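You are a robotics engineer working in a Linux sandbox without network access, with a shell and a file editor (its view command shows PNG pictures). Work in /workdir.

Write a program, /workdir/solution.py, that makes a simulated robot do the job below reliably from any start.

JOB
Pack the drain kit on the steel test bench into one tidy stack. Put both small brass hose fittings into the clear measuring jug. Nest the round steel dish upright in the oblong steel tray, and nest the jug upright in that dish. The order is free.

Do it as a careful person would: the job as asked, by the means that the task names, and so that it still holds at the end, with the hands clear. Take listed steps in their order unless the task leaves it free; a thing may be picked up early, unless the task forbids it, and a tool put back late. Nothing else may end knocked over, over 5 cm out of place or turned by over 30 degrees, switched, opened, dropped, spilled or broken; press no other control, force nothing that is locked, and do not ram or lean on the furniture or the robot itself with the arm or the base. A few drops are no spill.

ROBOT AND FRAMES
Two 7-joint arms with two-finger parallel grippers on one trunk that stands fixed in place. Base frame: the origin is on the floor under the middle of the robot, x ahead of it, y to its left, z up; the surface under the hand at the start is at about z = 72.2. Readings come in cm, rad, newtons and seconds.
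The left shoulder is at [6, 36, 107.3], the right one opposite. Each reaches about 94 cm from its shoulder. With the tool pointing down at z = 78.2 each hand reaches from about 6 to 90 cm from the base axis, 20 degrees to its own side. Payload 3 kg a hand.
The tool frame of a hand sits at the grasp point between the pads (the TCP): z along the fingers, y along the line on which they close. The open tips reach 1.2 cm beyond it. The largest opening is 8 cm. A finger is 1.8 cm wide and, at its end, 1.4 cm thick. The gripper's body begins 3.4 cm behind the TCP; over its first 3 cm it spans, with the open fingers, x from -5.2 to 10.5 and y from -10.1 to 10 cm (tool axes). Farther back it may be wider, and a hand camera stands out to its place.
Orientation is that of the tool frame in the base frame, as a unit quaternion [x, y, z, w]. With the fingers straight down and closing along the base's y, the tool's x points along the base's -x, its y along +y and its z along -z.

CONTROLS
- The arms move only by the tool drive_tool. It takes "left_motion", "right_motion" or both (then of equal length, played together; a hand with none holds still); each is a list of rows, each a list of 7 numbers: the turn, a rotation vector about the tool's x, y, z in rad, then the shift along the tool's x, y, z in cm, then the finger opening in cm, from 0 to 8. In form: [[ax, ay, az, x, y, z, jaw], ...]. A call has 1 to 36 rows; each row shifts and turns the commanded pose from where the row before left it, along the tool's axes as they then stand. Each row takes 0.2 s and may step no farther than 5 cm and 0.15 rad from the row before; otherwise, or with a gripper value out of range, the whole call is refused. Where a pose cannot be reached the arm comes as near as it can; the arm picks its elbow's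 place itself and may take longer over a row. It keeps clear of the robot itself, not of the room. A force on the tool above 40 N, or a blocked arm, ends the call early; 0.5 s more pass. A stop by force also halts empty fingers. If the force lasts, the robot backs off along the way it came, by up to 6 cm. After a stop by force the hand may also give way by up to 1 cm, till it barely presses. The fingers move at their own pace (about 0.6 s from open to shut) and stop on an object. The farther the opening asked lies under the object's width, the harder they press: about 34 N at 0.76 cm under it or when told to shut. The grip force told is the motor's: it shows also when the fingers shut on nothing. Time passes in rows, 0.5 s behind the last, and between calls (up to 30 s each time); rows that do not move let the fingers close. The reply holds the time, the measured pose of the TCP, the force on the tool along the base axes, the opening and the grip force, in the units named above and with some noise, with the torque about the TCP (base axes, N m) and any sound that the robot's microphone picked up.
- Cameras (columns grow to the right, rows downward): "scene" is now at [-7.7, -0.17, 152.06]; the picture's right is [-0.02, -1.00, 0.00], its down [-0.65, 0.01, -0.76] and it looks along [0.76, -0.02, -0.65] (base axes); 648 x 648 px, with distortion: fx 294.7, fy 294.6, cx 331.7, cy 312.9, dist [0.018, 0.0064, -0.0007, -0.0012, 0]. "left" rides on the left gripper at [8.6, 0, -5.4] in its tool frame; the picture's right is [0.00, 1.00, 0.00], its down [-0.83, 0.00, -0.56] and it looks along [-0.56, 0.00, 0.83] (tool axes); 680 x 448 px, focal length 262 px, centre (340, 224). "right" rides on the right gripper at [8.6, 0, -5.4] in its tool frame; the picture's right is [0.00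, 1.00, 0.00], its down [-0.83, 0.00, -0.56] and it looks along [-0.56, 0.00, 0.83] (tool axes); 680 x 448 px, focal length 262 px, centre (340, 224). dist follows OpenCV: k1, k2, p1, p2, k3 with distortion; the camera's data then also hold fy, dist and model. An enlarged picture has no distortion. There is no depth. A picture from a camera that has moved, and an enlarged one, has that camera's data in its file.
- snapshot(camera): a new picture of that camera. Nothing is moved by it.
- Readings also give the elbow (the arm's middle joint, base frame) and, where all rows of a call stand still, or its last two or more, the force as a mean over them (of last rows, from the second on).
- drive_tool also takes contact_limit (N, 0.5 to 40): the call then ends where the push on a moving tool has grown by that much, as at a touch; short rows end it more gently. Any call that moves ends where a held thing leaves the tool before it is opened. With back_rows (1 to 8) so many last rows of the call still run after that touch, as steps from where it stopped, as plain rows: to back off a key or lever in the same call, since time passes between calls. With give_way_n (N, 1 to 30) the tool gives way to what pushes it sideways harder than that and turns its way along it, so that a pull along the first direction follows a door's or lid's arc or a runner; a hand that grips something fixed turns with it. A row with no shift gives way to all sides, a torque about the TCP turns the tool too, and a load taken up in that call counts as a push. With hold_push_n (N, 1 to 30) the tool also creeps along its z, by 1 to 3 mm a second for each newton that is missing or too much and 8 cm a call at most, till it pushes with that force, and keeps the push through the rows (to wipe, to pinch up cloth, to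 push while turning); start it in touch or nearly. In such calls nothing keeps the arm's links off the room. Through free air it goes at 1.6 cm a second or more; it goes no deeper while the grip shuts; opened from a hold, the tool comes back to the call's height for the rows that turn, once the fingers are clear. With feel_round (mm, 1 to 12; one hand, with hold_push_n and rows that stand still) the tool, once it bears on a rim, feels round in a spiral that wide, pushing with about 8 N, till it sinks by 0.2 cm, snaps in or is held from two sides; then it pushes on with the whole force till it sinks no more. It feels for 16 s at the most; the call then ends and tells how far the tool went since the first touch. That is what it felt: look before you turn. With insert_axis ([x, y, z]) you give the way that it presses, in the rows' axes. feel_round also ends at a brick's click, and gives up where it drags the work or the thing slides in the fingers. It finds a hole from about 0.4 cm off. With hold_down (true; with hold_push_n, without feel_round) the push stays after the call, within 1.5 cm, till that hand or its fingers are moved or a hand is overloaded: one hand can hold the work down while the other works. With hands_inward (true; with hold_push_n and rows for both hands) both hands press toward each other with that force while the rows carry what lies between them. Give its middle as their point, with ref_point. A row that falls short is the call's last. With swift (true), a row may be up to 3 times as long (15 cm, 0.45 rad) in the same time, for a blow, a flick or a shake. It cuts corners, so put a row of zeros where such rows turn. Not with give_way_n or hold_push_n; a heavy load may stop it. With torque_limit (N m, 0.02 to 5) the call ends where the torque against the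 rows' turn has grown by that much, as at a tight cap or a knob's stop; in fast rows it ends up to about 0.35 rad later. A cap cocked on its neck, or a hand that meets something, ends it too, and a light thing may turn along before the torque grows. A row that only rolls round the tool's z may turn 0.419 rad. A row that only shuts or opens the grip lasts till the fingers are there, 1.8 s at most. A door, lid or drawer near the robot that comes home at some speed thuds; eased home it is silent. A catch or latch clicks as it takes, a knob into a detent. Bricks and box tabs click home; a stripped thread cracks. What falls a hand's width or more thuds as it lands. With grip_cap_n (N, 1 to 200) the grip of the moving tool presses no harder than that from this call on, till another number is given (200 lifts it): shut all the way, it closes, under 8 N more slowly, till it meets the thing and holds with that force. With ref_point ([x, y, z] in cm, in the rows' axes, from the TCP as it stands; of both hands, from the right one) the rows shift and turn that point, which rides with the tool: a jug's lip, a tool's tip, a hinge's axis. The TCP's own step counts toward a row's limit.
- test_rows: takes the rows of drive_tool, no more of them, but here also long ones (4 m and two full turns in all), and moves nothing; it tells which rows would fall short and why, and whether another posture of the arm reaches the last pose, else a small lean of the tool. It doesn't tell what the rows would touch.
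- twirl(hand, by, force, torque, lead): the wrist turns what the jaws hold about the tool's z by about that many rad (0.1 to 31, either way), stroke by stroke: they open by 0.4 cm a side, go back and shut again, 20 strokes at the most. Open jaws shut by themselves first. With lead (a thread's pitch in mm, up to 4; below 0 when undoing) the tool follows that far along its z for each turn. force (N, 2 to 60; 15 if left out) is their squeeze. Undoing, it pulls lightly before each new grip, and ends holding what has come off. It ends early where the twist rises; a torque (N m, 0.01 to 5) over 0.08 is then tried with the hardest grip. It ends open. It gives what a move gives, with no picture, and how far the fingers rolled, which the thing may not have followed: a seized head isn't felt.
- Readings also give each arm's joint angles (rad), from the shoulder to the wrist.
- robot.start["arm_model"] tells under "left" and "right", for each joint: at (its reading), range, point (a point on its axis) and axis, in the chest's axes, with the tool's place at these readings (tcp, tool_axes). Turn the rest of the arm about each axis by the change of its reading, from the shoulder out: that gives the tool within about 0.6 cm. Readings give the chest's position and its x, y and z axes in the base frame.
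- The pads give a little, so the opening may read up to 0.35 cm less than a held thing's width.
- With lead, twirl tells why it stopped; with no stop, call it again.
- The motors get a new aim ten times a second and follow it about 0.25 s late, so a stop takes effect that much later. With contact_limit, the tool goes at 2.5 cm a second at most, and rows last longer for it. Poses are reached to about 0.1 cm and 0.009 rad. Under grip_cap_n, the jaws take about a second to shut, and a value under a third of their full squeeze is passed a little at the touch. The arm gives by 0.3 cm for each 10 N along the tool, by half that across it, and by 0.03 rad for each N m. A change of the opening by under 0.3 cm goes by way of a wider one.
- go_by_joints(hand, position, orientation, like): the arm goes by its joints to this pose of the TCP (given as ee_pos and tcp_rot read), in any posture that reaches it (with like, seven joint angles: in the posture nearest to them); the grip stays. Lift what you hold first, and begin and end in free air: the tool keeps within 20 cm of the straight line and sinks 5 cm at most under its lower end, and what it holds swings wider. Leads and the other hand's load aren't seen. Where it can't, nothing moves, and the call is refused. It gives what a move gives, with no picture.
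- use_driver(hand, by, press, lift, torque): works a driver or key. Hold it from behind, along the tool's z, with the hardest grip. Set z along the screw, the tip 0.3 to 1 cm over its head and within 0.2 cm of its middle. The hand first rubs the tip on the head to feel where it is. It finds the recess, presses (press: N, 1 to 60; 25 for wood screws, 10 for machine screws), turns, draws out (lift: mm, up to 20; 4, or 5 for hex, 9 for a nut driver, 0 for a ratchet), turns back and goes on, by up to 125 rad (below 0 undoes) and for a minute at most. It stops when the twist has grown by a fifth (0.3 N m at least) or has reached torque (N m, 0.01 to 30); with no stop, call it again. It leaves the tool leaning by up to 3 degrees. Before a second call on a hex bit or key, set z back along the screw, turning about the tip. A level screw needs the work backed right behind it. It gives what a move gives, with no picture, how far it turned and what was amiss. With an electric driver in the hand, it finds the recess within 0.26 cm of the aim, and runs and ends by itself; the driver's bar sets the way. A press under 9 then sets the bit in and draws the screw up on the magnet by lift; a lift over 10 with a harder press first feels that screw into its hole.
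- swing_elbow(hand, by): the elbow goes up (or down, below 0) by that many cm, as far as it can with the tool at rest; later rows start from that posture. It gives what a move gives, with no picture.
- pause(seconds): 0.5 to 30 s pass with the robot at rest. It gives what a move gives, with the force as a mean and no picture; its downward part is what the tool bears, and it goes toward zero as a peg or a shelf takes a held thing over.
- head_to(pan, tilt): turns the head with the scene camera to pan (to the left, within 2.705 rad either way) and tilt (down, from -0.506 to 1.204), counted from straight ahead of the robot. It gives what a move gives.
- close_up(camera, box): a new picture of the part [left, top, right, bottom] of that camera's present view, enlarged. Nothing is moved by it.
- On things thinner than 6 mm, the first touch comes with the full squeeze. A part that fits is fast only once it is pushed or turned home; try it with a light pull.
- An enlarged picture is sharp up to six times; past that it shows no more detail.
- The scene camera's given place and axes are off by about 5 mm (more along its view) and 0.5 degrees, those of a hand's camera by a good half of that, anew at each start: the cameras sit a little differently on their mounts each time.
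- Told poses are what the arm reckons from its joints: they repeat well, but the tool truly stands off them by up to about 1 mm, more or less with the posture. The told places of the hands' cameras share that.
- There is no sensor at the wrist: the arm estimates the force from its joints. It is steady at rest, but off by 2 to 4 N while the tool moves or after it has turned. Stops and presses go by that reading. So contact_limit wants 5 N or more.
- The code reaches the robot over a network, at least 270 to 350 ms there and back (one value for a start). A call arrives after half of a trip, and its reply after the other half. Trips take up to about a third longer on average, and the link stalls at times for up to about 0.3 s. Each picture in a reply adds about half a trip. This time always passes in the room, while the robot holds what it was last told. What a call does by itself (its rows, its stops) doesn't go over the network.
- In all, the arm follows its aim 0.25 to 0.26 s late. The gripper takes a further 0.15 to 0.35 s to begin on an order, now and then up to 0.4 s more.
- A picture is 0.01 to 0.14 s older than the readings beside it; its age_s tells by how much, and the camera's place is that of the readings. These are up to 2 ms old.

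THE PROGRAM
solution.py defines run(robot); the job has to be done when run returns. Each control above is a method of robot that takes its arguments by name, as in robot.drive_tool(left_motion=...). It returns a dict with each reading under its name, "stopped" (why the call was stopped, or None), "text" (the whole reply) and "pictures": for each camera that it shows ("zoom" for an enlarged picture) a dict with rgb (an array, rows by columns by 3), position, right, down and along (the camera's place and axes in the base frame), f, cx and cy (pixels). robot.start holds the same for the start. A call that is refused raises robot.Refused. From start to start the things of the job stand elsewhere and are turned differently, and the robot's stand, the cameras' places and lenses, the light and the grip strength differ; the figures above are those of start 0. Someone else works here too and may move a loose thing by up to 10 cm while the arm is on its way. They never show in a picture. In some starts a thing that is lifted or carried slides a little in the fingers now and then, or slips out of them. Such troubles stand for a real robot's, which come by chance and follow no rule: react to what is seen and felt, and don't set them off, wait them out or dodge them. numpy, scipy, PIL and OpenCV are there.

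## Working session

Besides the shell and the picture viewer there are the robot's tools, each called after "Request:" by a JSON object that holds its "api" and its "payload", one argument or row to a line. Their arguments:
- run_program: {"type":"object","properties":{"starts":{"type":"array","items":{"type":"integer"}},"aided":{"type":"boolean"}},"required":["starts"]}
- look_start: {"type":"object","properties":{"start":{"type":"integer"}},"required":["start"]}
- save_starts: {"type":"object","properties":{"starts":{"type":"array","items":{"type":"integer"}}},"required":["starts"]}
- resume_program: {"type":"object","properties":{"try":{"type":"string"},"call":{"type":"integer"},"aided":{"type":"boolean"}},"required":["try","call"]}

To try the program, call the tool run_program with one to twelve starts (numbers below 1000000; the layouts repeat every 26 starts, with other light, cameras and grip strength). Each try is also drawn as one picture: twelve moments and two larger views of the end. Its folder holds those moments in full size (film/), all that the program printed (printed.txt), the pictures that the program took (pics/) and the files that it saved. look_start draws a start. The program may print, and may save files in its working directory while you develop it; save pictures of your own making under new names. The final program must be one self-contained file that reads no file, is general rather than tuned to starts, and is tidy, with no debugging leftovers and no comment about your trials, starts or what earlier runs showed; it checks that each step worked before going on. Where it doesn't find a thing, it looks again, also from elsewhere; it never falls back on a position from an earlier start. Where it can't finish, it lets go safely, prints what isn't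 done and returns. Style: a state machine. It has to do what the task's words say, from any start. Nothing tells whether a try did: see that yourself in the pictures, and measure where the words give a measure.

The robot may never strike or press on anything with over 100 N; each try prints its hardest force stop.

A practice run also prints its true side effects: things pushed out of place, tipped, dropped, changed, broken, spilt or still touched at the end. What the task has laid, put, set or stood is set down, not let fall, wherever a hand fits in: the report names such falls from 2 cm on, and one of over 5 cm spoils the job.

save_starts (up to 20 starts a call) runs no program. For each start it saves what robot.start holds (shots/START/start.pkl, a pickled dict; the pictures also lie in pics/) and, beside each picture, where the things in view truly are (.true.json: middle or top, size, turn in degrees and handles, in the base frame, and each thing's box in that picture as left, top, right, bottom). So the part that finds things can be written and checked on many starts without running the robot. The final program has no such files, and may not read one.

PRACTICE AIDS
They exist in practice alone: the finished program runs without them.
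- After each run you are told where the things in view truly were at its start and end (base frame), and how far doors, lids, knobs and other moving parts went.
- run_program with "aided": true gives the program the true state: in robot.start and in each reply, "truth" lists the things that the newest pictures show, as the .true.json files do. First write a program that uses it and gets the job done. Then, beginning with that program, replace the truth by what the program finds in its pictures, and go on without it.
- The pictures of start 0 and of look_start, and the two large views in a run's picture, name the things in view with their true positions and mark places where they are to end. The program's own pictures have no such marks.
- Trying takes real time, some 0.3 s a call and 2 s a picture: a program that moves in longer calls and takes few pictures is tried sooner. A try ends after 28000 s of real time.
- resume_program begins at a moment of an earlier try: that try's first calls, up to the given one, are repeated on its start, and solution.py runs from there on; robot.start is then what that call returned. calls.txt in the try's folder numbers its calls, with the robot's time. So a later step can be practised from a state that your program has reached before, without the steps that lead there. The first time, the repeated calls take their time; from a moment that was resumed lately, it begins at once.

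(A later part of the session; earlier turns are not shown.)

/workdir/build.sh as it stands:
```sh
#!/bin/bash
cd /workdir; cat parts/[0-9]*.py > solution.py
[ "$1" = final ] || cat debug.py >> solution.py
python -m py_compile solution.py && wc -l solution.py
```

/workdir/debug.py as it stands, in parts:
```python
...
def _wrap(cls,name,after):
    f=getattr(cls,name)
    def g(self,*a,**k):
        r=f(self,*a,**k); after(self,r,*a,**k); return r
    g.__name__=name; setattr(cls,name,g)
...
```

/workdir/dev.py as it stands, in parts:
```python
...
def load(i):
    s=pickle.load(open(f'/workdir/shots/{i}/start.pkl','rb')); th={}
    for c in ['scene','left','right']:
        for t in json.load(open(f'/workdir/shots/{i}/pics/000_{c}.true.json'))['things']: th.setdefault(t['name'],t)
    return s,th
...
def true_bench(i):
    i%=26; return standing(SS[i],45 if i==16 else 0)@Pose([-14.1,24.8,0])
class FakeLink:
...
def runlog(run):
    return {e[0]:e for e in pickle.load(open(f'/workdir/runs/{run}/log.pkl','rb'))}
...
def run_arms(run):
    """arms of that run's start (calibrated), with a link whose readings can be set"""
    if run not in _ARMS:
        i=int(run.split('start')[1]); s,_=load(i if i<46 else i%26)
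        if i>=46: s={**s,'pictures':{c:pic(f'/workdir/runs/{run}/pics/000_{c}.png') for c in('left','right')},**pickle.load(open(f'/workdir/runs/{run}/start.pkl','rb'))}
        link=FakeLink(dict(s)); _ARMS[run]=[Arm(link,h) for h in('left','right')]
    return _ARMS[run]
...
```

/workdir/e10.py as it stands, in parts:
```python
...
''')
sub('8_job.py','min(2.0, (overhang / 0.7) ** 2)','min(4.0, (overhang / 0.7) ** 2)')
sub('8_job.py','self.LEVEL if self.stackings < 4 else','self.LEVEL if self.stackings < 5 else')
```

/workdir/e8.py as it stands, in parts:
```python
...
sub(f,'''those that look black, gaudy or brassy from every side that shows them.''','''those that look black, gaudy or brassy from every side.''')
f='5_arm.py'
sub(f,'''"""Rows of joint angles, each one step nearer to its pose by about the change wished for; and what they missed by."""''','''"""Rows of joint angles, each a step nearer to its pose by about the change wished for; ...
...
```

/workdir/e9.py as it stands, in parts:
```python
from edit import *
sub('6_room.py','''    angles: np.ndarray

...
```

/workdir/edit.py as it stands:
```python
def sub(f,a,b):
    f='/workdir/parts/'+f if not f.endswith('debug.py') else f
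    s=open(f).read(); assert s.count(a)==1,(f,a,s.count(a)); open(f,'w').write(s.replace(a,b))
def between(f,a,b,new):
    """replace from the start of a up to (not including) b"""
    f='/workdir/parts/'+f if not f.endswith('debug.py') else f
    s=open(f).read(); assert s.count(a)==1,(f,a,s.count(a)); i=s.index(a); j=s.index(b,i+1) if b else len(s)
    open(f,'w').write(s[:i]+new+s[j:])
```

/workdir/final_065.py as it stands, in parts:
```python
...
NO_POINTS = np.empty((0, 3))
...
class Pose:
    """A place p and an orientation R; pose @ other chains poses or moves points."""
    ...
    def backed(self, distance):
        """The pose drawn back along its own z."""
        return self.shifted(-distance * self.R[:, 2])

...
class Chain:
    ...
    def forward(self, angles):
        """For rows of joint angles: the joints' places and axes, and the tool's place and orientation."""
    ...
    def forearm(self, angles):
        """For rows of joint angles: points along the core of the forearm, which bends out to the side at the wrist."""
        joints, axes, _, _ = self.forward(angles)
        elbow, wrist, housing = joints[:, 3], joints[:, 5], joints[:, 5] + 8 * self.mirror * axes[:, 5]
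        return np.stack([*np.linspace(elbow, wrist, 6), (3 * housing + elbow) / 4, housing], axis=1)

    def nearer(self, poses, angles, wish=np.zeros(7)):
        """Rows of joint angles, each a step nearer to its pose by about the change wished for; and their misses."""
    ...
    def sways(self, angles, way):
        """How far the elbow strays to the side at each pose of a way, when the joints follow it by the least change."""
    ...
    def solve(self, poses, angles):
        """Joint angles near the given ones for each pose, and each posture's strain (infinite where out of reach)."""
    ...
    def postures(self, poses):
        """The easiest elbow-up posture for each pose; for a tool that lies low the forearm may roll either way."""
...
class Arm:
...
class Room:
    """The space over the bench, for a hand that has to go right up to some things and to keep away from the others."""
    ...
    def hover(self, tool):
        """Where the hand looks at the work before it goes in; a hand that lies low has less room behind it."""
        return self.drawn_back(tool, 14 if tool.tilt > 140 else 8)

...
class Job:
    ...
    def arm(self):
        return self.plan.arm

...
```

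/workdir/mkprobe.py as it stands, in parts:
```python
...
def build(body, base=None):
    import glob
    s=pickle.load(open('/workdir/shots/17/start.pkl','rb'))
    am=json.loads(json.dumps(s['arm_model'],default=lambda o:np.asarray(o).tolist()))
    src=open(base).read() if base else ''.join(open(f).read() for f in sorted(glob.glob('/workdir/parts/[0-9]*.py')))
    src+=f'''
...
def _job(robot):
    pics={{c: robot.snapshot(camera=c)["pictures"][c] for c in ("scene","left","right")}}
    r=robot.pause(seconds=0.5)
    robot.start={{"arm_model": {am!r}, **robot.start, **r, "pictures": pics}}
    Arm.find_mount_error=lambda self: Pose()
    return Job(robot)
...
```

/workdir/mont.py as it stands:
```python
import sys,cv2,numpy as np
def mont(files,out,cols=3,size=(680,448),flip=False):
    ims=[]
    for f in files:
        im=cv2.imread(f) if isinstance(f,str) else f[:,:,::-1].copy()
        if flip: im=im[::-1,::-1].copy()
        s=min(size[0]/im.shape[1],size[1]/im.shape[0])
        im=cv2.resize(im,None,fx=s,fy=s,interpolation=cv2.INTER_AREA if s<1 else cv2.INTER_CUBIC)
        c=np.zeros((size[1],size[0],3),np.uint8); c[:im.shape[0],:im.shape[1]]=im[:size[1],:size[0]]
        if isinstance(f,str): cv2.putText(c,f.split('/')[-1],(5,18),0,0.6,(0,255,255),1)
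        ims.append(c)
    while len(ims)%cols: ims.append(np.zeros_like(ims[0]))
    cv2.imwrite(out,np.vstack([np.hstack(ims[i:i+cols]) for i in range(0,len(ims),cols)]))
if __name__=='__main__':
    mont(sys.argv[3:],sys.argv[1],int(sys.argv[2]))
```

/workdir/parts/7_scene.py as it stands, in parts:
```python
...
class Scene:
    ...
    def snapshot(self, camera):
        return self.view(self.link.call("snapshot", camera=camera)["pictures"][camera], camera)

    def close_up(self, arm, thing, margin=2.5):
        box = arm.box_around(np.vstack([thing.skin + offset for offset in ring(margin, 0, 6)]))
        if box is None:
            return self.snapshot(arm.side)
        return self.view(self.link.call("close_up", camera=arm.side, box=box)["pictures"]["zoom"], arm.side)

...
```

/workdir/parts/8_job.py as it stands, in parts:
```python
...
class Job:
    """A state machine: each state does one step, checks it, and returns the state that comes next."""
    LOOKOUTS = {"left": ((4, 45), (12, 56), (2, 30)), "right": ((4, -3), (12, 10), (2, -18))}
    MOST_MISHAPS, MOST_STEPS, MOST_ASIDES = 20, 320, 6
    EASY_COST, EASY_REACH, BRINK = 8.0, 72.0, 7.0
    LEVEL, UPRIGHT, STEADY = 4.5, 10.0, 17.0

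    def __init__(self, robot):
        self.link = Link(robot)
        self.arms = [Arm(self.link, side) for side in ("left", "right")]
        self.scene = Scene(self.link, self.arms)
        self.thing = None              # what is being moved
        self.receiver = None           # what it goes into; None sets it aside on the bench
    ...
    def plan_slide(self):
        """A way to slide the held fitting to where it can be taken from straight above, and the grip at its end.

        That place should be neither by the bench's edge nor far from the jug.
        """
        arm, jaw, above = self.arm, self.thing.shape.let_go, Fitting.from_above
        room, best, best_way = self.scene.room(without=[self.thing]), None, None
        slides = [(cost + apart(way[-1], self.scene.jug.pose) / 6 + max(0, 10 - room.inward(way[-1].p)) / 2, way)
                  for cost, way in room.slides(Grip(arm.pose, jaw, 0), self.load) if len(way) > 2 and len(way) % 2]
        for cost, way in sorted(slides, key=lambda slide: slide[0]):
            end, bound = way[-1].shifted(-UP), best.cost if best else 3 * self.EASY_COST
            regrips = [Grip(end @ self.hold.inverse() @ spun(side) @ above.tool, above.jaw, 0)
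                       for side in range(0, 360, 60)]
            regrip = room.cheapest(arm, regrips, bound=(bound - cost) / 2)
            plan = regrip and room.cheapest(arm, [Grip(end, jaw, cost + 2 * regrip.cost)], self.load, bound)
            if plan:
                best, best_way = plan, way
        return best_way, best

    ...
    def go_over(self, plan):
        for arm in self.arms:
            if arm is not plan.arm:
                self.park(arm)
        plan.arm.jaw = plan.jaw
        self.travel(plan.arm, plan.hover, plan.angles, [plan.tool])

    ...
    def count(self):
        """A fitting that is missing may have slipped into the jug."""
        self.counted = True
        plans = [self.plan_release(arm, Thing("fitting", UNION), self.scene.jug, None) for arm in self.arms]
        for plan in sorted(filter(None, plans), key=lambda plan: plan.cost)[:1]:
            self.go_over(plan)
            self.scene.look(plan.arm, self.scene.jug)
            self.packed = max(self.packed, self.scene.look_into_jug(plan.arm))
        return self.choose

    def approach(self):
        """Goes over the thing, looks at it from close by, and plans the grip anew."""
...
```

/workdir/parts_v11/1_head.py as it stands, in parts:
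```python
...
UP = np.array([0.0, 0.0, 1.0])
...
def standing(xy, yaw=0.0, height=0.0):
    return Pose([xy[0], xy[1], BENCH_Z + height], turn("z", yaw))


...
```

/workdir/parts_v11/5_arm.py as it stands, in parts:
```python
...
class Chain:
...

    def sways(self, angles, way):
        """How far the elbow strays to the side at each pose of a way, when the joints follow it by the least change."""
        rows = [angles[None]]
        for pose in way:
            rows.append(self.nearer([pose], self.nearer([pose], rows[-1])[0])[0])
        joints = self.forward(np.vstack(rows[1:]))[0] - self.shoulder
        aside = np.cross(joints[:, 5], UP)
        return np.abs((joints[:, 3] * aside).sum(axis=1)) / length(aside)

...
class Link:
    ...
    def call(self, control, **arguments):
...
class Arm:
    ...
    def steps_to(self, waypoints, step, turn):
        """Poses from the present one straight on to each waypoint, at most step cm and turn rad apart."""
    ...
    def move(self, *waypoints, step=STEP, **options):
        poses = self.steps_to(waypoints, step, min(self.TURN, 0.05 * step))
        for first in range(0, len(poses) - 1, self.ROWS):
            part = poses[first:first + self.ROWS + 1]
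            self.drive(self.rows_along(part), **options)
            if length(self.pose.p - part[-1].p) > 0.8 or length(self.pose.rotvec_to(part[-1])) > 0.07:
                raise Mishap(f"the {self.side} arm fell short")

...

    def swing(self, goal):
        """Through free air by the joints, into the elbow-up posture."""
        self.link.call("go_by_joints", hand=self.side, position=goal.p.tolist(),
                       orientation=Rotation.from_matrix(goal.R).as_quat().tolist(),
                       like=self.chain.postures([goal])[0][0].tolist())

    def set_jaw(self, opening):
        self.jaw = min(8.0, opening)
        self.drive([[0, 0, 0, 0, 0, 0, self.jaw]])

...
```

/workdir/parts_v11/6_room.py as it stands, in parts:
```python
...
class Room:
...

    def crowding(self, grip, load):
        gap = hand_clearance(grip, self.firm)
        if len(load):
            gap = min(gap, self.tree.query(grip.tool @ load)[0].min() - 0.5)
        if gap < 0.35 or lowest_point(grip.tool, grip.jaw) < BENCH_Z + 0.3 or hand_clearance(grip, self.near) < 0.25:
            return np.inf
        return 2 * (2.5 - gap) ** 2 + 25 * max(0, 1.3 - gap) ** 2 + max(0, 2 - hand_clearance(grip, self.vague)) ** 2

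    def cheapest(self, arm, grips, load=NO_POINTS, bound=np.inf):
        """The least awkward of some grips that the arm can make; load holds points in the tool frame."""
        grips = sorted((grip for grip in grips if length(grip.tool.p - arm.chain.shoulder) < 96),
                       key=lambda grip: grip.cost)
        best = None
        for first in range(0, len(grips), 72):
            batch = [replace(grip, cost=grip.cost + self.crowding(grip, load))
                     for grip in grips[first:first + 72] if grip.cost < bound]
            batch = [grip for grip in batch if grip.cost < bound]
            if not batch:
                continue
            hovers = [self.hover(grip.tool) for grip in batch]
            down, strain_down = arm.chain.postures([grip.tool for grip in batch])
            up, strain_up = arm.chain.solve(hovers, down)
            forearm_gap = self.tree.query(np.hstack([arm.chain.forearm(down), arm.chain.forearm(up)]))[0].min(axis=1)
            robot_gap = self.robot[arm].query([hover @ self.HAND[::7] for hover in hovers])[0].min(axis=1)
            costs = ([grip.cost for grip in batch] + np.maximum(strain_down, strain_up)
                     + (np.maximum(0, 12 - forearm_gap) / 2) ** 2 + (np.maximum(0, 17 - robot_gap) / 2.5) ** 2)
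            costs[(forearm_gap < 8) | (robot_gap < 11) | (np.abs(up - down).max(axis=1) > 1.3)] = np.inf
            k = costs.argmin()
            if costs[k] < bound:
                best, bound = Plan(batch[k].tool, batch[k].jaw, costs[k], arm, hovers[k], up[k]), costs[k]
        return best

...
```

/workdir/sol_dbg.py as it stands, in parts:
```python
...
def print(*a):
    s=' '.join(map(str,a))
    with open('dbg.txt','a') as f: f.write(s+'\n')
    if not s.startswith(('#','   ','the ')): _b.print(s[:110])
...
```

View /workdir/v/a.png

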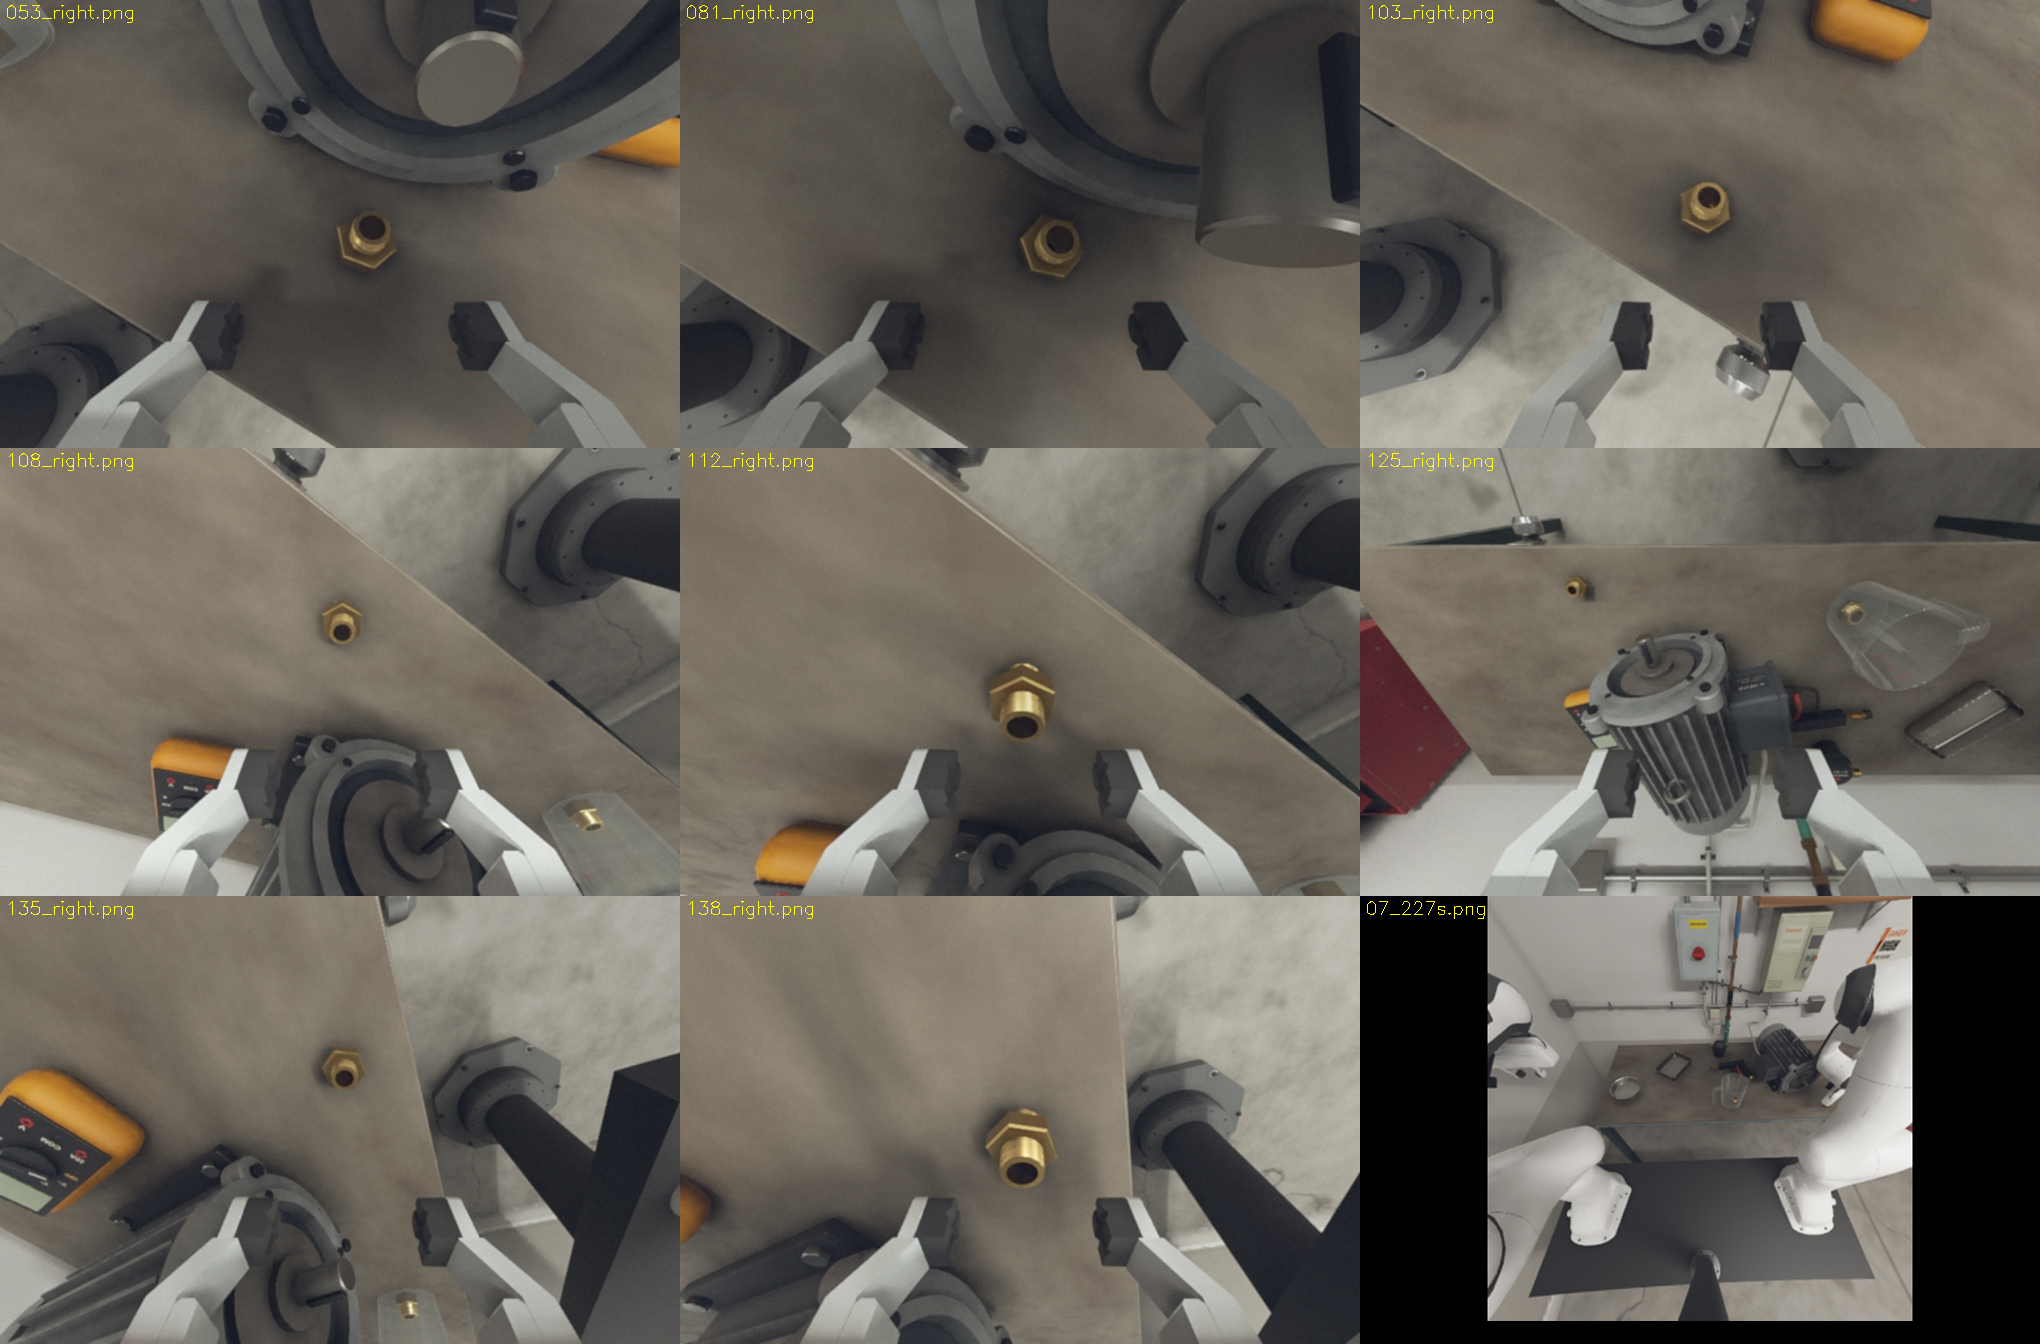

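```bash
cd /workdir && cp solution.py final_068_candidate.py && cat > solution.py <<'E'
import numpy as np
def run(robot):
    s=robot.start
    print({k:v for k,v in s.items() if k.startswith('right')})
    j=5.2
    for k in range(6):
        r=robot.drive_tool(right_motion=[[0,0,0,0,0,0.25,j]]*3, contact_limit=12)
        print(k,r['stopped'],r['right_ee_pos'],r['right_contact_force'],r['right_torque'],r['right_joint angles'],r['right_elbow'])
        if r['stopped']: print(r['text']); break
    robot.head_to(pan=-0.8,tilt=0.75)
    robot.snapshot(camera='scene'); robot.close_up(camera='scene',box=[200,200,450,450]); robot.snapshot(camera='right')
E
```

```text
(no output)
```

Request:
{"api": "resume_program", "payload": {
  "try": "065_start153",
  "call": 90
}}

```text
start 153: the program ran to its end; ended at 238 s after 5 calls; force stops 0; side effects: none; picture: runs/068_start153/film.png
truly, at the start (base frame, cm): brass hose nipple middle [45.2, -49.4, 73.9], turned -143.0 degrees; jug top [46.4, -15.3, 72.6], turned 106.0 degrees; brass hose union middle [47.9, 7.1, 73.7], turned 108.0 degrees; steel parts dish middle [54.3, 38.2, 74.3], turned 49.0 degrees; drip tray top [71.4, 14.7, 72.6], turned -123.0 degrees; measuring jug middle [46.0, -13.9, 79.4], turned 106.0 degrees; parts dish top [54.3, 38.2, 73.6], turned 49.0 degrees; drive isolator middle [88.6, -1.1, 120.9], turned to 0.0 degrees (shut 0.0, open 90.0); black spray gun middle [65.3, -17.3, 73.8], turned -80.0 degrees; black filter housing middle [82.0, -11.9, 76.6], turned -90.0 degrees; motor shaft middle [47.8, -49.4, 83.5], turned to 0.0 degrees (shut 0.0, open 360.0)
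truly, at the end (base frame, cm): brass hose nipple middle [41.5, -61.6, 73.9], turned 94.0 degrees; jug top [46.4, -15.3, 72.6], turned 106.0 degrees; brass hose union middle [46.0, -17.1, 74.1], turned 79.0 degrees; steel parts dish middle [54.3, 38.2, 74.3], turned 49.0 degrees; drip tray top [71.4, 14.7, 72.6], turned -123.0 degrees; measuring jug middle [46.0, -13.9, 79.4], turned 106.0 degrees; parts dish top [54.3, 38.2, 73.6], turned 49.0 degrees; motor shaft middle [47.8, -49.4, 83.5], turned to 0.0 degrees (shut 0.0, open 360.0); orange multimeter middle [70.0, -63.6, 75.0], turned -74.0 degrees
truly, parts that move: drive isolator turns from 0 (shut) to 90 (open) degrees: 0 at the start, 0 to 0 on the way, 0 at the end; motor shaft turns from 0 (shut) to 360 (open) degrees: 0 at the start, 0 to 0 on the way, 0 at the end
{'right_ee_pos': [41.6, -61.52, 75.36], 'right_tcp_rot': [-0.297, 0.955, -0.001, 0.002], 'right_contact_force': [-0.1, -0.8, 0.8], 'right_torque': [0.17, 0.02, 0.04], 'right_finger_gap': 5.14, 'right_grip_force': 0.1, 'right_joint angles': [-0.002, 0.51, -0.463, 2.485, 0.876, 0.29, -1.871], 'right_elbow': [27.8, -39.68, 131.3], "right joints allow a turn about the tool's z of": [4.189, -3.316]}
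0 stopped in row 3 (right hand): the arm was blocked (forearm on something outside); the commanded pose is now the measured one [40.87, -61.64, 76.2] [0.0, 0.7, -0.1] [0.25, 0.1, -0.36] [0.0, 0.475, -0.476, 2.515, 0.864, 0.284, -1.874] [26.89, -39.8, 132.09]
t: 234.5
left_ee_pos: [30.04, 47.01, 112.0]
left_tcp_rot: [-0.001, 1.0, 0.001, -0.001]
left_contact_force: [2.7, -2.5, 2.0]
left_torque: [0.16, 0.3, -0.16]
left_finger_gap: 4.17
left_grip_force: 0.1
left_joint angles: [-0.426, -0.979, -0.002, 2.738, -0.003, 1.384, -0.426]
left_elbow: [-13.71, 27.1, 131.81]
right_ee_pos: [40.87, -61.64, 76.2]
right_tcp_rot: [-0.297, 0.955, -0.002, 0.005]
right_contact_force: [0.0, 0.7, -0.1]
right_torque: [0.25, 0.1, -0.36]
right_finger_gap: 5.14
right_grip_force: 0.0
right_joint angles: [0.0, 0.475, -0.476, 2.515, 0.864, 0.284, -1.874]
right_elbow: [26.89, -39.8, 132.09]
right joints allow a turn about the tool's z of: [4.189, -3.316]
the right forearm leant on something, up to 44 N
chest position: [0.02, 0.02, 107.31]
chest axes: [[1.0, 0.0, -0.0001], [0.0, 1.0, -0.0001], [0.0001, 0.0001, 1.0]]
head pan, tilt: [-0.038, 0.953]
hardest press of base, trunk or arm so far: 42 N
stops so far: 2
stopped in row 3 (right hand): the arm was blocked (forearm on something outside); the commanded pose is now the measured one
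```

```bash
cd /workdir && cp final_065.py solution.py; ls runs/068_start153/pics; R=runs/068_start153/pics; python mont.py v/a.png 2 $(ls $R/*scene.png | tail -1) $(ls $R/*zoom.png | tail -1); cat > t93.py <<'E'
from dev import *
s,th=load(153%26); arms=[Arm(FakeLink(s),h) for h in('left','right')]; arm=arms[1]
room=Room(true_bench(153),arms,NO_POINTS)
real=np.array([[-0.002, 0.51, -0.463, 2.485, 0.876, 0.29, -1.871]])
j,ax,p,R=arm.chain.forward(real); tool=Pose(p[0],R[0]); print(tool.p,j[0])
plan,st=arm.chain.postures([tool])
for a in (real,plan):
    F=arm.chain.forearm(a)[0]; d,i=room.tree.query(F); print(a,d,'\n',F[-3:],room.firm[i[-3:]],'sway',arm.chain.sways(a[0],[tool]))
hv=room.hover(tool); a=arm.chain.solve([hv],plan)[0]
b=real
for k in range(14): b=arm.chain.nearer([tool.backed(k+1)],arm.chain.nearer([tool.backed(k+1)],b)[0])[0]
print('hover',a,b,arm.chain.sways(b[0],[hv]))
E
python t93.py; grep -h "leant" runs/*/dbg.txt | cut -c1-120 | sort | uniq | head -20; grep -l "blocked" runs/0[4-6]*/printed.txt
```

```text
118_scene.json
118_scene.png
119_zoom.json
119_zoom.png
120_right.json
120_right.png
[ 41.56 -61.53  75.33] [[  5.99 -35.99 107.29]
 [  5.99 -35.99 107.29]
 [ 21.42 -36.02 134.87]
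 [ 27.85 -39.72 131.27]
 [ 38.84 -53.14  96.02]
 [ 38.84 -53.14  96.02]
 [ 41.52 -61.53  85.33]]
[[-0.    0.51 -0.46  2.48  0.88  0.29 -1.87]] [43.38 36.   28.77 21.95 15.99 12.01 13.16  4.29] 
 [[ 38.84 -53.14  96.02]
 [ 41.82 -47.99 104.86]
 [ 46.47 -50.75  96.06]] [[ 50.35 -50.19  94.31]
 [ 49.65 -47.41  94.31]
 [ 50.35 -50.19  94.31]] sway [6.81]
[[-0.63  0.43  0.    2.55  0.    0.16 -1.23]] [46.82 39.63 32.74 26.35 20.92 16.82 18.38 11.03] 
 [[ 34.35 -56.37  96.01]
 [ 34.97 -49.44 105.17]
 [ 39.05 -49.9   96.03]] [[ 45.15 -50.01  84.8 ]
 [ 49.65 -47.41  94.31]
 [ 49.65 -47.41  94.31]] sway [0.05]
hover [[-0.62  0.   -0.    2.61  0.    0.53 -1.23]] [[ 0.47  0.01 -1.09  2.61  0.02  0.53 -1.24]] [0.03]
#40 TEXT the right forearm leant on something, up to 45 N
#41 TEXT the right forearm leant on something, up to 5 N
#42 TEXT the right forearm leant on something, up to 5 N
runs/065_start153/printed.txt
runs/068_start153/printed.txt
```

View /workdir/v/a.png

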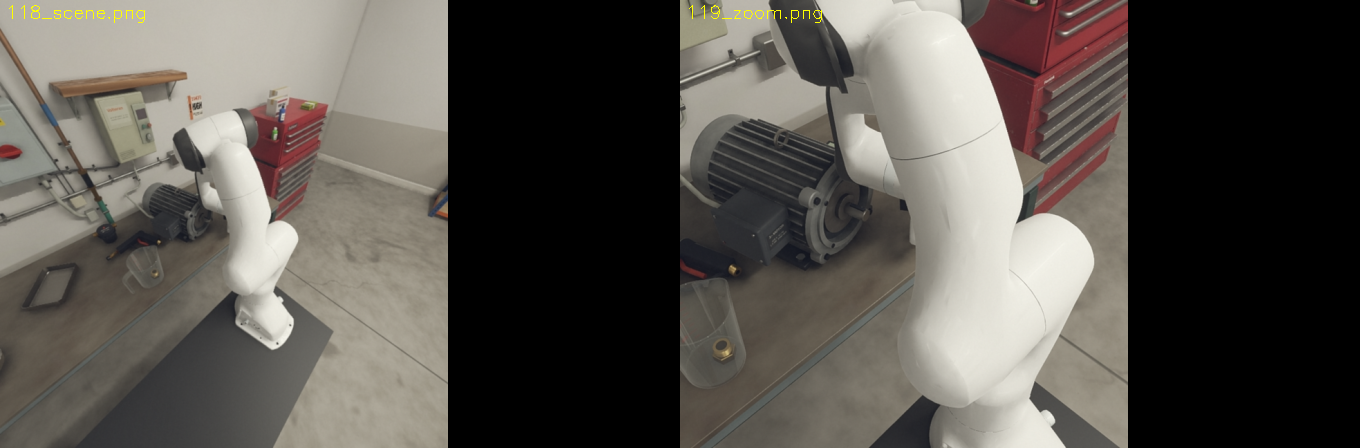

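```bash
cd /workdir && python - <<'E'
from edit import *
between('5_arm.py','''    def sways(self, angles, way):''','''        aside = np.cross(joints[:, 5], UP)''','''    def following(self, angles, way):
        """The joint angles at each pose of a way, when the joints follow it by the least change."""
        rows = [angles[None]]
        for pose in way:
            rows.append(self.nearer([pose], self.nearer([pose], rows[-1])[0])[0])
        return np.vstack(rows[1:])

    def sways(self, angles, way):
        """How far the elbow strays to the side at each pose of a way."""
        joints = self.forward(self.following(angles, way))[0] - self.shoulder
''')
between('5_arm.py','''    def swing(self, goal):''','''    def set_jaw''','''    def swing(self, goal, like=None):
        """Through free air by the joints, into a posture like the given one or else the elbow-up one."""
        like = self.chain.postures([goal])[0][0] if like is None else like
        self.link.call("go_by_joints", hand=self.side, position=goal.p.tolist(),
                       orientation=Rotation.from_matrix(goal.R).as_quat().tolist(), like=like.tolist())

    def take_posture(self, like):
        """By small steps, so that the tool keeps its place."""
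        pose = self.pose
        for angles in np.linspace(self.angles, like, 2 + int(np.abs(like - self.angles).max() / 0.4))[1:]:
            self.swing(pose, angles)

''')
sub('6_room.py','''            forearm_gap = self.tree.query(np.hstack([arm.chain.forearm(down), arm.chain.forearm(up)]))[0].min(axis=1)
''','''            forearm_gap = np.minimum(self.forearm_gaps(arm, down), self.forearm_gaps(arm, up))
''')
sub('6_room.py','''    def crowding(self, grip, load):''','''    def forearm_gaps(self, arm, angles):
        return self.tree.query(arm.chain.forearm(angles))[0].min(axis=1)

    def forearm_gap_along(self, arm, *waypoints):
        """How near the forearm's core comes to anything when the arm goes on from the posture that it has now."""
        return self.forearm_gaps(arm, arm.chain.following(arm.angles, arm.steps_to(waypoints, 1.5, Arm.TURN))).min()

    def crowding(self, grip, load):''')
sub('8_job.py','''            self.go_over(plan)
        return self.close_in
''','''            self.go_over(plan)
        if self.scene.room().forearm_gap_along(arm, plan.hover, plan.tool) < self.FOREARM_GAP + 2:
            arm.move(plan.hover, **Arm.GENTLY)
            arm.take_posture(plan.angles)
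        return self.close_in
''')
sub('8_job.py','''            if plan:
                best, best_way = plan, way
''','''            if plan and room.forearm_gap_along(arm, *way) > self.FOREARM_GAP:
                best, best_way = plan, way
''')
sub('8_job.py','EASY_COST, EASY_REACH, BRINK = 8.0, 72.0, 7.0','EASY_COST, EASY_REACH, BRINK, FOREARM_GAP = 8.0, 72.0, 7.0, 7.0')
from mkprobe import build
build('''
def run(robot):
    job=_job(robot); arm=job.arms[1]; sc=job.scene
    sc.bench=standing((50,-48.8))@Pose([-14.1,24.8,0]); room=sc.room()
    tool=arm.pose.backed(-14); down,_=arm.chain.postures([tool]); up,_=arm.chain.solve([arm.pose],down)
    print('now',arm.angles,'plan',up[0],'gap',room.forearm_gap_along(arm,tool),'pred',arm.chain.following(arm.angles,arm.steps_to([tool],1.5,0.13))[-1])
    sw=arm.swing
    def s(g,l): sw(g,l); print(l,arm.angles,arm.pose.p,arm.link.readings['t'])
    arm.swing=s
    arm.take_posture(up[0])
    print('now',arm.angles,'gap',room.forearm_gap_along(arm,tool))
    arm.jaw=5.2
    arm.move(tool.backed(4.5),**Arm.GENTLY); print(arm.angles)
    arm.move(tool,step=0.3,contact_limit=12); print(arm.angles,room.forearm_gaps(arm,arm.angles[None]))
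    print([l for l in arm.link.readings['text'].split('\\n') if 'leant' in l or 'hardest' in l])
''')
E
grep -n "def _job" -A6 solution.py | cut -c1-150
```

```text
1894:def _job(robot):
1895-    pics={c: robot.snapshot(camera=c)["pictures"][c] for c in ("scene","left","right")}
1896-    r=robot.pause(seconds=0.5)
1897-    robot.start={"arm_model": {'left': {'at': [0.01763, -0.30508, 0.01169, 2.34136, 0.00332, 1.10514, 0.02688], 'range': [[-2.86234, 2.86234], [-
1898-    Arm.find_mount_error=lambda self: Pose()
1899-    return Job(robot)
1900-
```

Request:
{"api": "resume_program", "payload": {
  "try": "065_start153",
  "call": 86
}}

```text
start 153: the program ran to its end; ended at 238 s after 9 calls; force stops 0; side effects: none; picture: runs/069_start153/film.png
truly, at the start (base frame, cm): brass hose nipple middle [45.2, -49.4, 73.9], turned -143.0 degrees; jug top [46.4, -15.3, 72.6], turned 106.0 degrees; brass hose union middle [47.9, 7.1, 73.7], turned 108.0 degrees; steel parts dish middle [54.3, 38.2, 74.3], turned 49.0 degrees; drip tray top [71.4, 14.7, 72.6], turned -123.0 degrees; measuring jug middle [46.0, -13.9, 79.4], turned 106.0 degrees; parts dish top [54.3, 38.2, 73.6], turned 49.0 degrees; drive isolator middle [88.6, -1.1, 120.9], turned to 0.0 degrees (shut 0.0, open 90.0); black spray gun middle [65.3, -17.3, 73.8], turned -80.0 degrees; black filter housing middle [82.0, -11.9, 76.6], turned -90.0 degrees; motor shaft middle [47.8, -49.4, 83.5], turned to 0.0 degrees (shut 0.0, open 360.0)
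truly, at the end (base frame, cm): brass hose nipple middle [41.5, -61.6, 73.9], turned 94.0 degrees; jug top [46.4, -15.3, 72.6], turned 106.0 degrees; brass hose union middle [46.0, -17.1, 74.1], turned 79.0 degrees; steel parts dish middle [54.3, 38.2, 74.3], turned 49.0 degrees; drip tray top [71.4, 14.7, 72.6], turned -123.0 degrees; measuring jug middle [46.0, -13.9, 79.4], turned 106.0 degrees; parts dish top [54.3, 38.2, 73.6], turned 49.0 degrees; motor shaft middle [47.8, -49.4, 83.5], turned to 0.0 degrees (shut 0.0, open 360.0); orange multimeter middle [70.0, -63.6, 75.0], turned -74.0 degrees
truly, parts that move: drive isolator turns from 0 (shut) to 90 (open) degrees: 0 at the start, 0 to 0 on the way, 0 at the end; motor shaft turns from 0 (shut) to 360 (open) degrees: 0 at the start, 0 to 0 on the way, 0 at the end
now [ 0.38  0.07 -0.99  2.61  0.12  0.5  -1.31] plan [-0.62  0.04 -0.    2.61 -0.    0.5  -1.23] gap 3.7970173935266303 pred [-0.05  0.54 -0.41  2.47  0.89  0.27 -1.88]
[ 0.05  0.06 -0.66  2.61  0.08  0.5  -1.28] [ 0.01  0.04 -0.63  2.61  0.05  0.5  -1.26] [ 41.46 -61.51  88.01] 226.3
[-0.29  0.05 -0.33  2.61  0.04  0.5  -1.25] [-0.2   0.04 -0.42  2.61  0.03  0.5  -1.25] [ 41.46 -61.53  88.01] 227.9
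[-0.62  0.04 -0.    2.61 -0.    0.5  -1.23] [-0.56  0.04 -0.07  2.61  0.    0.5  -1.23] [ 41.44 -61.52  87.99] 229.5
now [-0.56  0.04 -0.07  2.61  0.    0.5  -1.23] gap 10.353670473342888
[-0.61  0.32 -0.01  2.58  0.01  0.24 -1.23]
[-0.61  0.47 -0.01  2.54  0.01  0.13 -1.23] [10.85]
[]
```

```bash
cd /workdir && cp final_065.py solution.py; python - <<'E'
from edit import *
sub('5_arm.py','2 + int(np.abs(like - self.angles).max() / 0.4)','1 + int(np.abs(like - self.angles).max() / 0.2)')
E
cat > t94.py <<'E'
from dev import *
import re,os
rows=[]
for f in sorted(glob.glob('runs/0[3456]*/dbg.txt')):
    run=f.split('/')[1]
    if int(run[:3])<39 or not os.path.exists(f'runs/{run}/log.pkl'): continue
    i=int(run.split('start')[1]); L=runlog(run)
    try: arms=run_arms(run)
    except Exception as e: continue
    room=Room(true_bench(i),arms,NO_POINTS); T=open(f).read()
    for m in re.finditer(r'#(\d+) t\d+ grasp (\w+) cost (\S+) \[(.*?)\] lean (\d+)',T):
        n=int(m[1])
        if n not in L: continue
        arm=copy.copy(arms[m[2]=='right']); arm.link=FakeLink(L[n][3]); tool=arm.pose.backed(-4.5)
        g=room.forearm_gap_along(arm,tool); a=arm.chain.postures([tool])[0]; gp=room.forearm_gaps(arm,a)[0]
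        rows.append((g,gp))
        if g<11: print(run,i%26,n,m[2],'lean',m[5],'real %.1f plan %.1f'%(g,gp),'diff',np.abs(arm.chain.following(arm.angles,[tool]*3)[-1]-a[0]).max().round(2))
print(len(rows))
E
python t94.py; grep -c slide_out runs/0[3456]*/dbg.txt | awk -F: '$2>0' | sed 's/runs\///;s/\/dbg.txt//' | awk -F'[t:]' '{print $3%26}' | sort -n | uniq -c | tr '\n' ';'
```

```text
039_start54 2 61 right lean 0 real 10.7 plan 10.8 diff 0.01
039_start72 20 40 right lean 20 real 10.5 plan 11.8 diff 0.32
039_start76 24 38 right lean 20 real 10.2 plan 18.8 diff 1.14
039_start76 24 64 right lean 0 real 7.5 plan 10.5 diff 0.41
043_start106 2 108 right lean 20 real 10.8 plan 13.2 diff 0.35
043_start106 2 134 right lean 0 real 9.8 plan 12.2 diff 0.32
245
      1 0;      2 1;      2 2;      3 3;      2 4;      3 5;      2 6;      2 7;      2 8;      1 10;      2 11;      1 14;      1 15;      2 16;      1 19;      1 20;      1 24;
```

```bash
cd /workdir && cat >> debug.py <<'E'
_wrap(Arm,'take_posture',lambda s,r,like: print(f"   #{_N[0]} POSTURE {like} {s.angles}"))
E
./build.sh
```

```text
1995 solution.py
```

Request:
{"api": "run_program", "payload": {
  "starts": [153,76],
  "aided": true
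}}

```text
start 153: the program ran to its end; ended at 406 s after 173 calls; force stops 0; side effects: none; picture: runs/070_start153/film.png
truly, at the start (base frame, cm): brass hose nipple middle [45.2, -49.4, 73.9], turned -143.0 degrees; jug top [46.4, -15.3, 72.6], turned 106.0 degrees; brass hose union middle [47.9, 7.1, 73.7], turned 108.0 degrees; steel parts dish middle [54.3, 38.2, 74.3], turned 49.0 degrees; drip tray top [71.4, 14.7, 72.6], turned -123.0 degrees; measuring jug middle [46.0, -13.9, 79.4], turned 106.0 degrees; parts dish top [54.3, 38.2, 73.6], turned 49.0 degrees; drive isolator middle [88.6, -1.1, 120.9], turned to 0.0 degrees (shut 0.0, open 90.0); black spray gun middle [65.3, -17.3, 73.8], turned -80.0 degrees; black filter housing middle [82.0, -11.9, 76.6], turned -90.0 degrees; motor shaft middle [47.8, -49.4, 83.5], turned to 0.0 degrees (shut 0.0, open 360.0)
truly, at the end (base frame, cm): brass hose nipple middle [73.2, 15.0, 78.1], turned -166.0 degrees; jug top [71.4, 14.5, 76.3], turned 50.0 degrees; brass hose union middle [69.7, 13.6, 77.8], turned 23.0 degrees; steel parts dish middle [71.4, 14.7, 76.6], turned -130.0 degrees; drip tray top [71.4, 14.7, 72.6], turned -123.0 degrees; measuring jug middle [72.3, 15.6, 83.2], turned 50.0 degrees; parts dish top [71.4, 14.7, 75.9], turned -130.0 degrees; motor shaft middle [47.8, -49.4, 83.5], turned to 0.0 degrees (shut 0.0, open 360.0)
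truly, parts that move: drive isolator turns from 0 (shut) to 90 (open) degrees: 0 at the start, 0 to 0 on the way, 0 at the end; motor shaft turns from 0 (shut) to 360 (open) degrees: 0 at the start, 0 to 0 on the way, 0 at the end
grasp: the fingers did not close on the fitting
The drain kit is packed.

start 76: the program ran to its end; ended at 382 s after 179 calls; force stops 0; side effects: none; picture: runs/070_start76/film.png
truly, at the start (base frame, cm): brass hose nipple middle [59.3, -50.8, 73.9], turned -23.0 degrees; jug top [61.0, -29.4, 72.6], turned 95.0 degrees; brass hose union middle [72.8, 4.3, 73.7], turned 87.0 degrees; steel parts dish middle [76.4, 37.4, 74.3], turned -79.0 degrees; drip tray top [90.4, 5.1, 72.6], turned -107.0 degrees; measuring jug middle [60.9, -28.0, 79.4], turned 95.0 degrees; parts dish top [76.4, 37.4, 73.6], turned -79.0 degrees
truly, at the end (base frame, cm): brass hose nipple middle [91.7, 6.5, 78.0], turned 0.0 degrees; jug top [91.1, 4.9, 76.3], turned 110.0 degrees; brass hose union middle [90.4, 3.3, 77.8], turned -67.0 degrees; steel parts dish middle [90.5, 5.1, 76.6], turned -95.0 degrees; drip tray top [90.4, 5.1, 72.6], turned -107.0 degrees; measuring jug middle [90.6, 6.3, 83.1], turned 110.0 degrees; parts dish top [90.5, 5.1, 75.9], turned -95.0 degrees
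truly, parts that move: motor shaft turns from 0 (shut) to 360 (open) degrees: 0 at the start, 0 to 0 on the way, 0 at the end; drive isolator turns from 0 (shut) to 90 (open) degrees: 0 at the start, 0 to 0 on the way, 0 at the end
lift: the jug cannot be put there as it is held
recover: the jug cannot be put there as it is held
The drain kit is packed.
```

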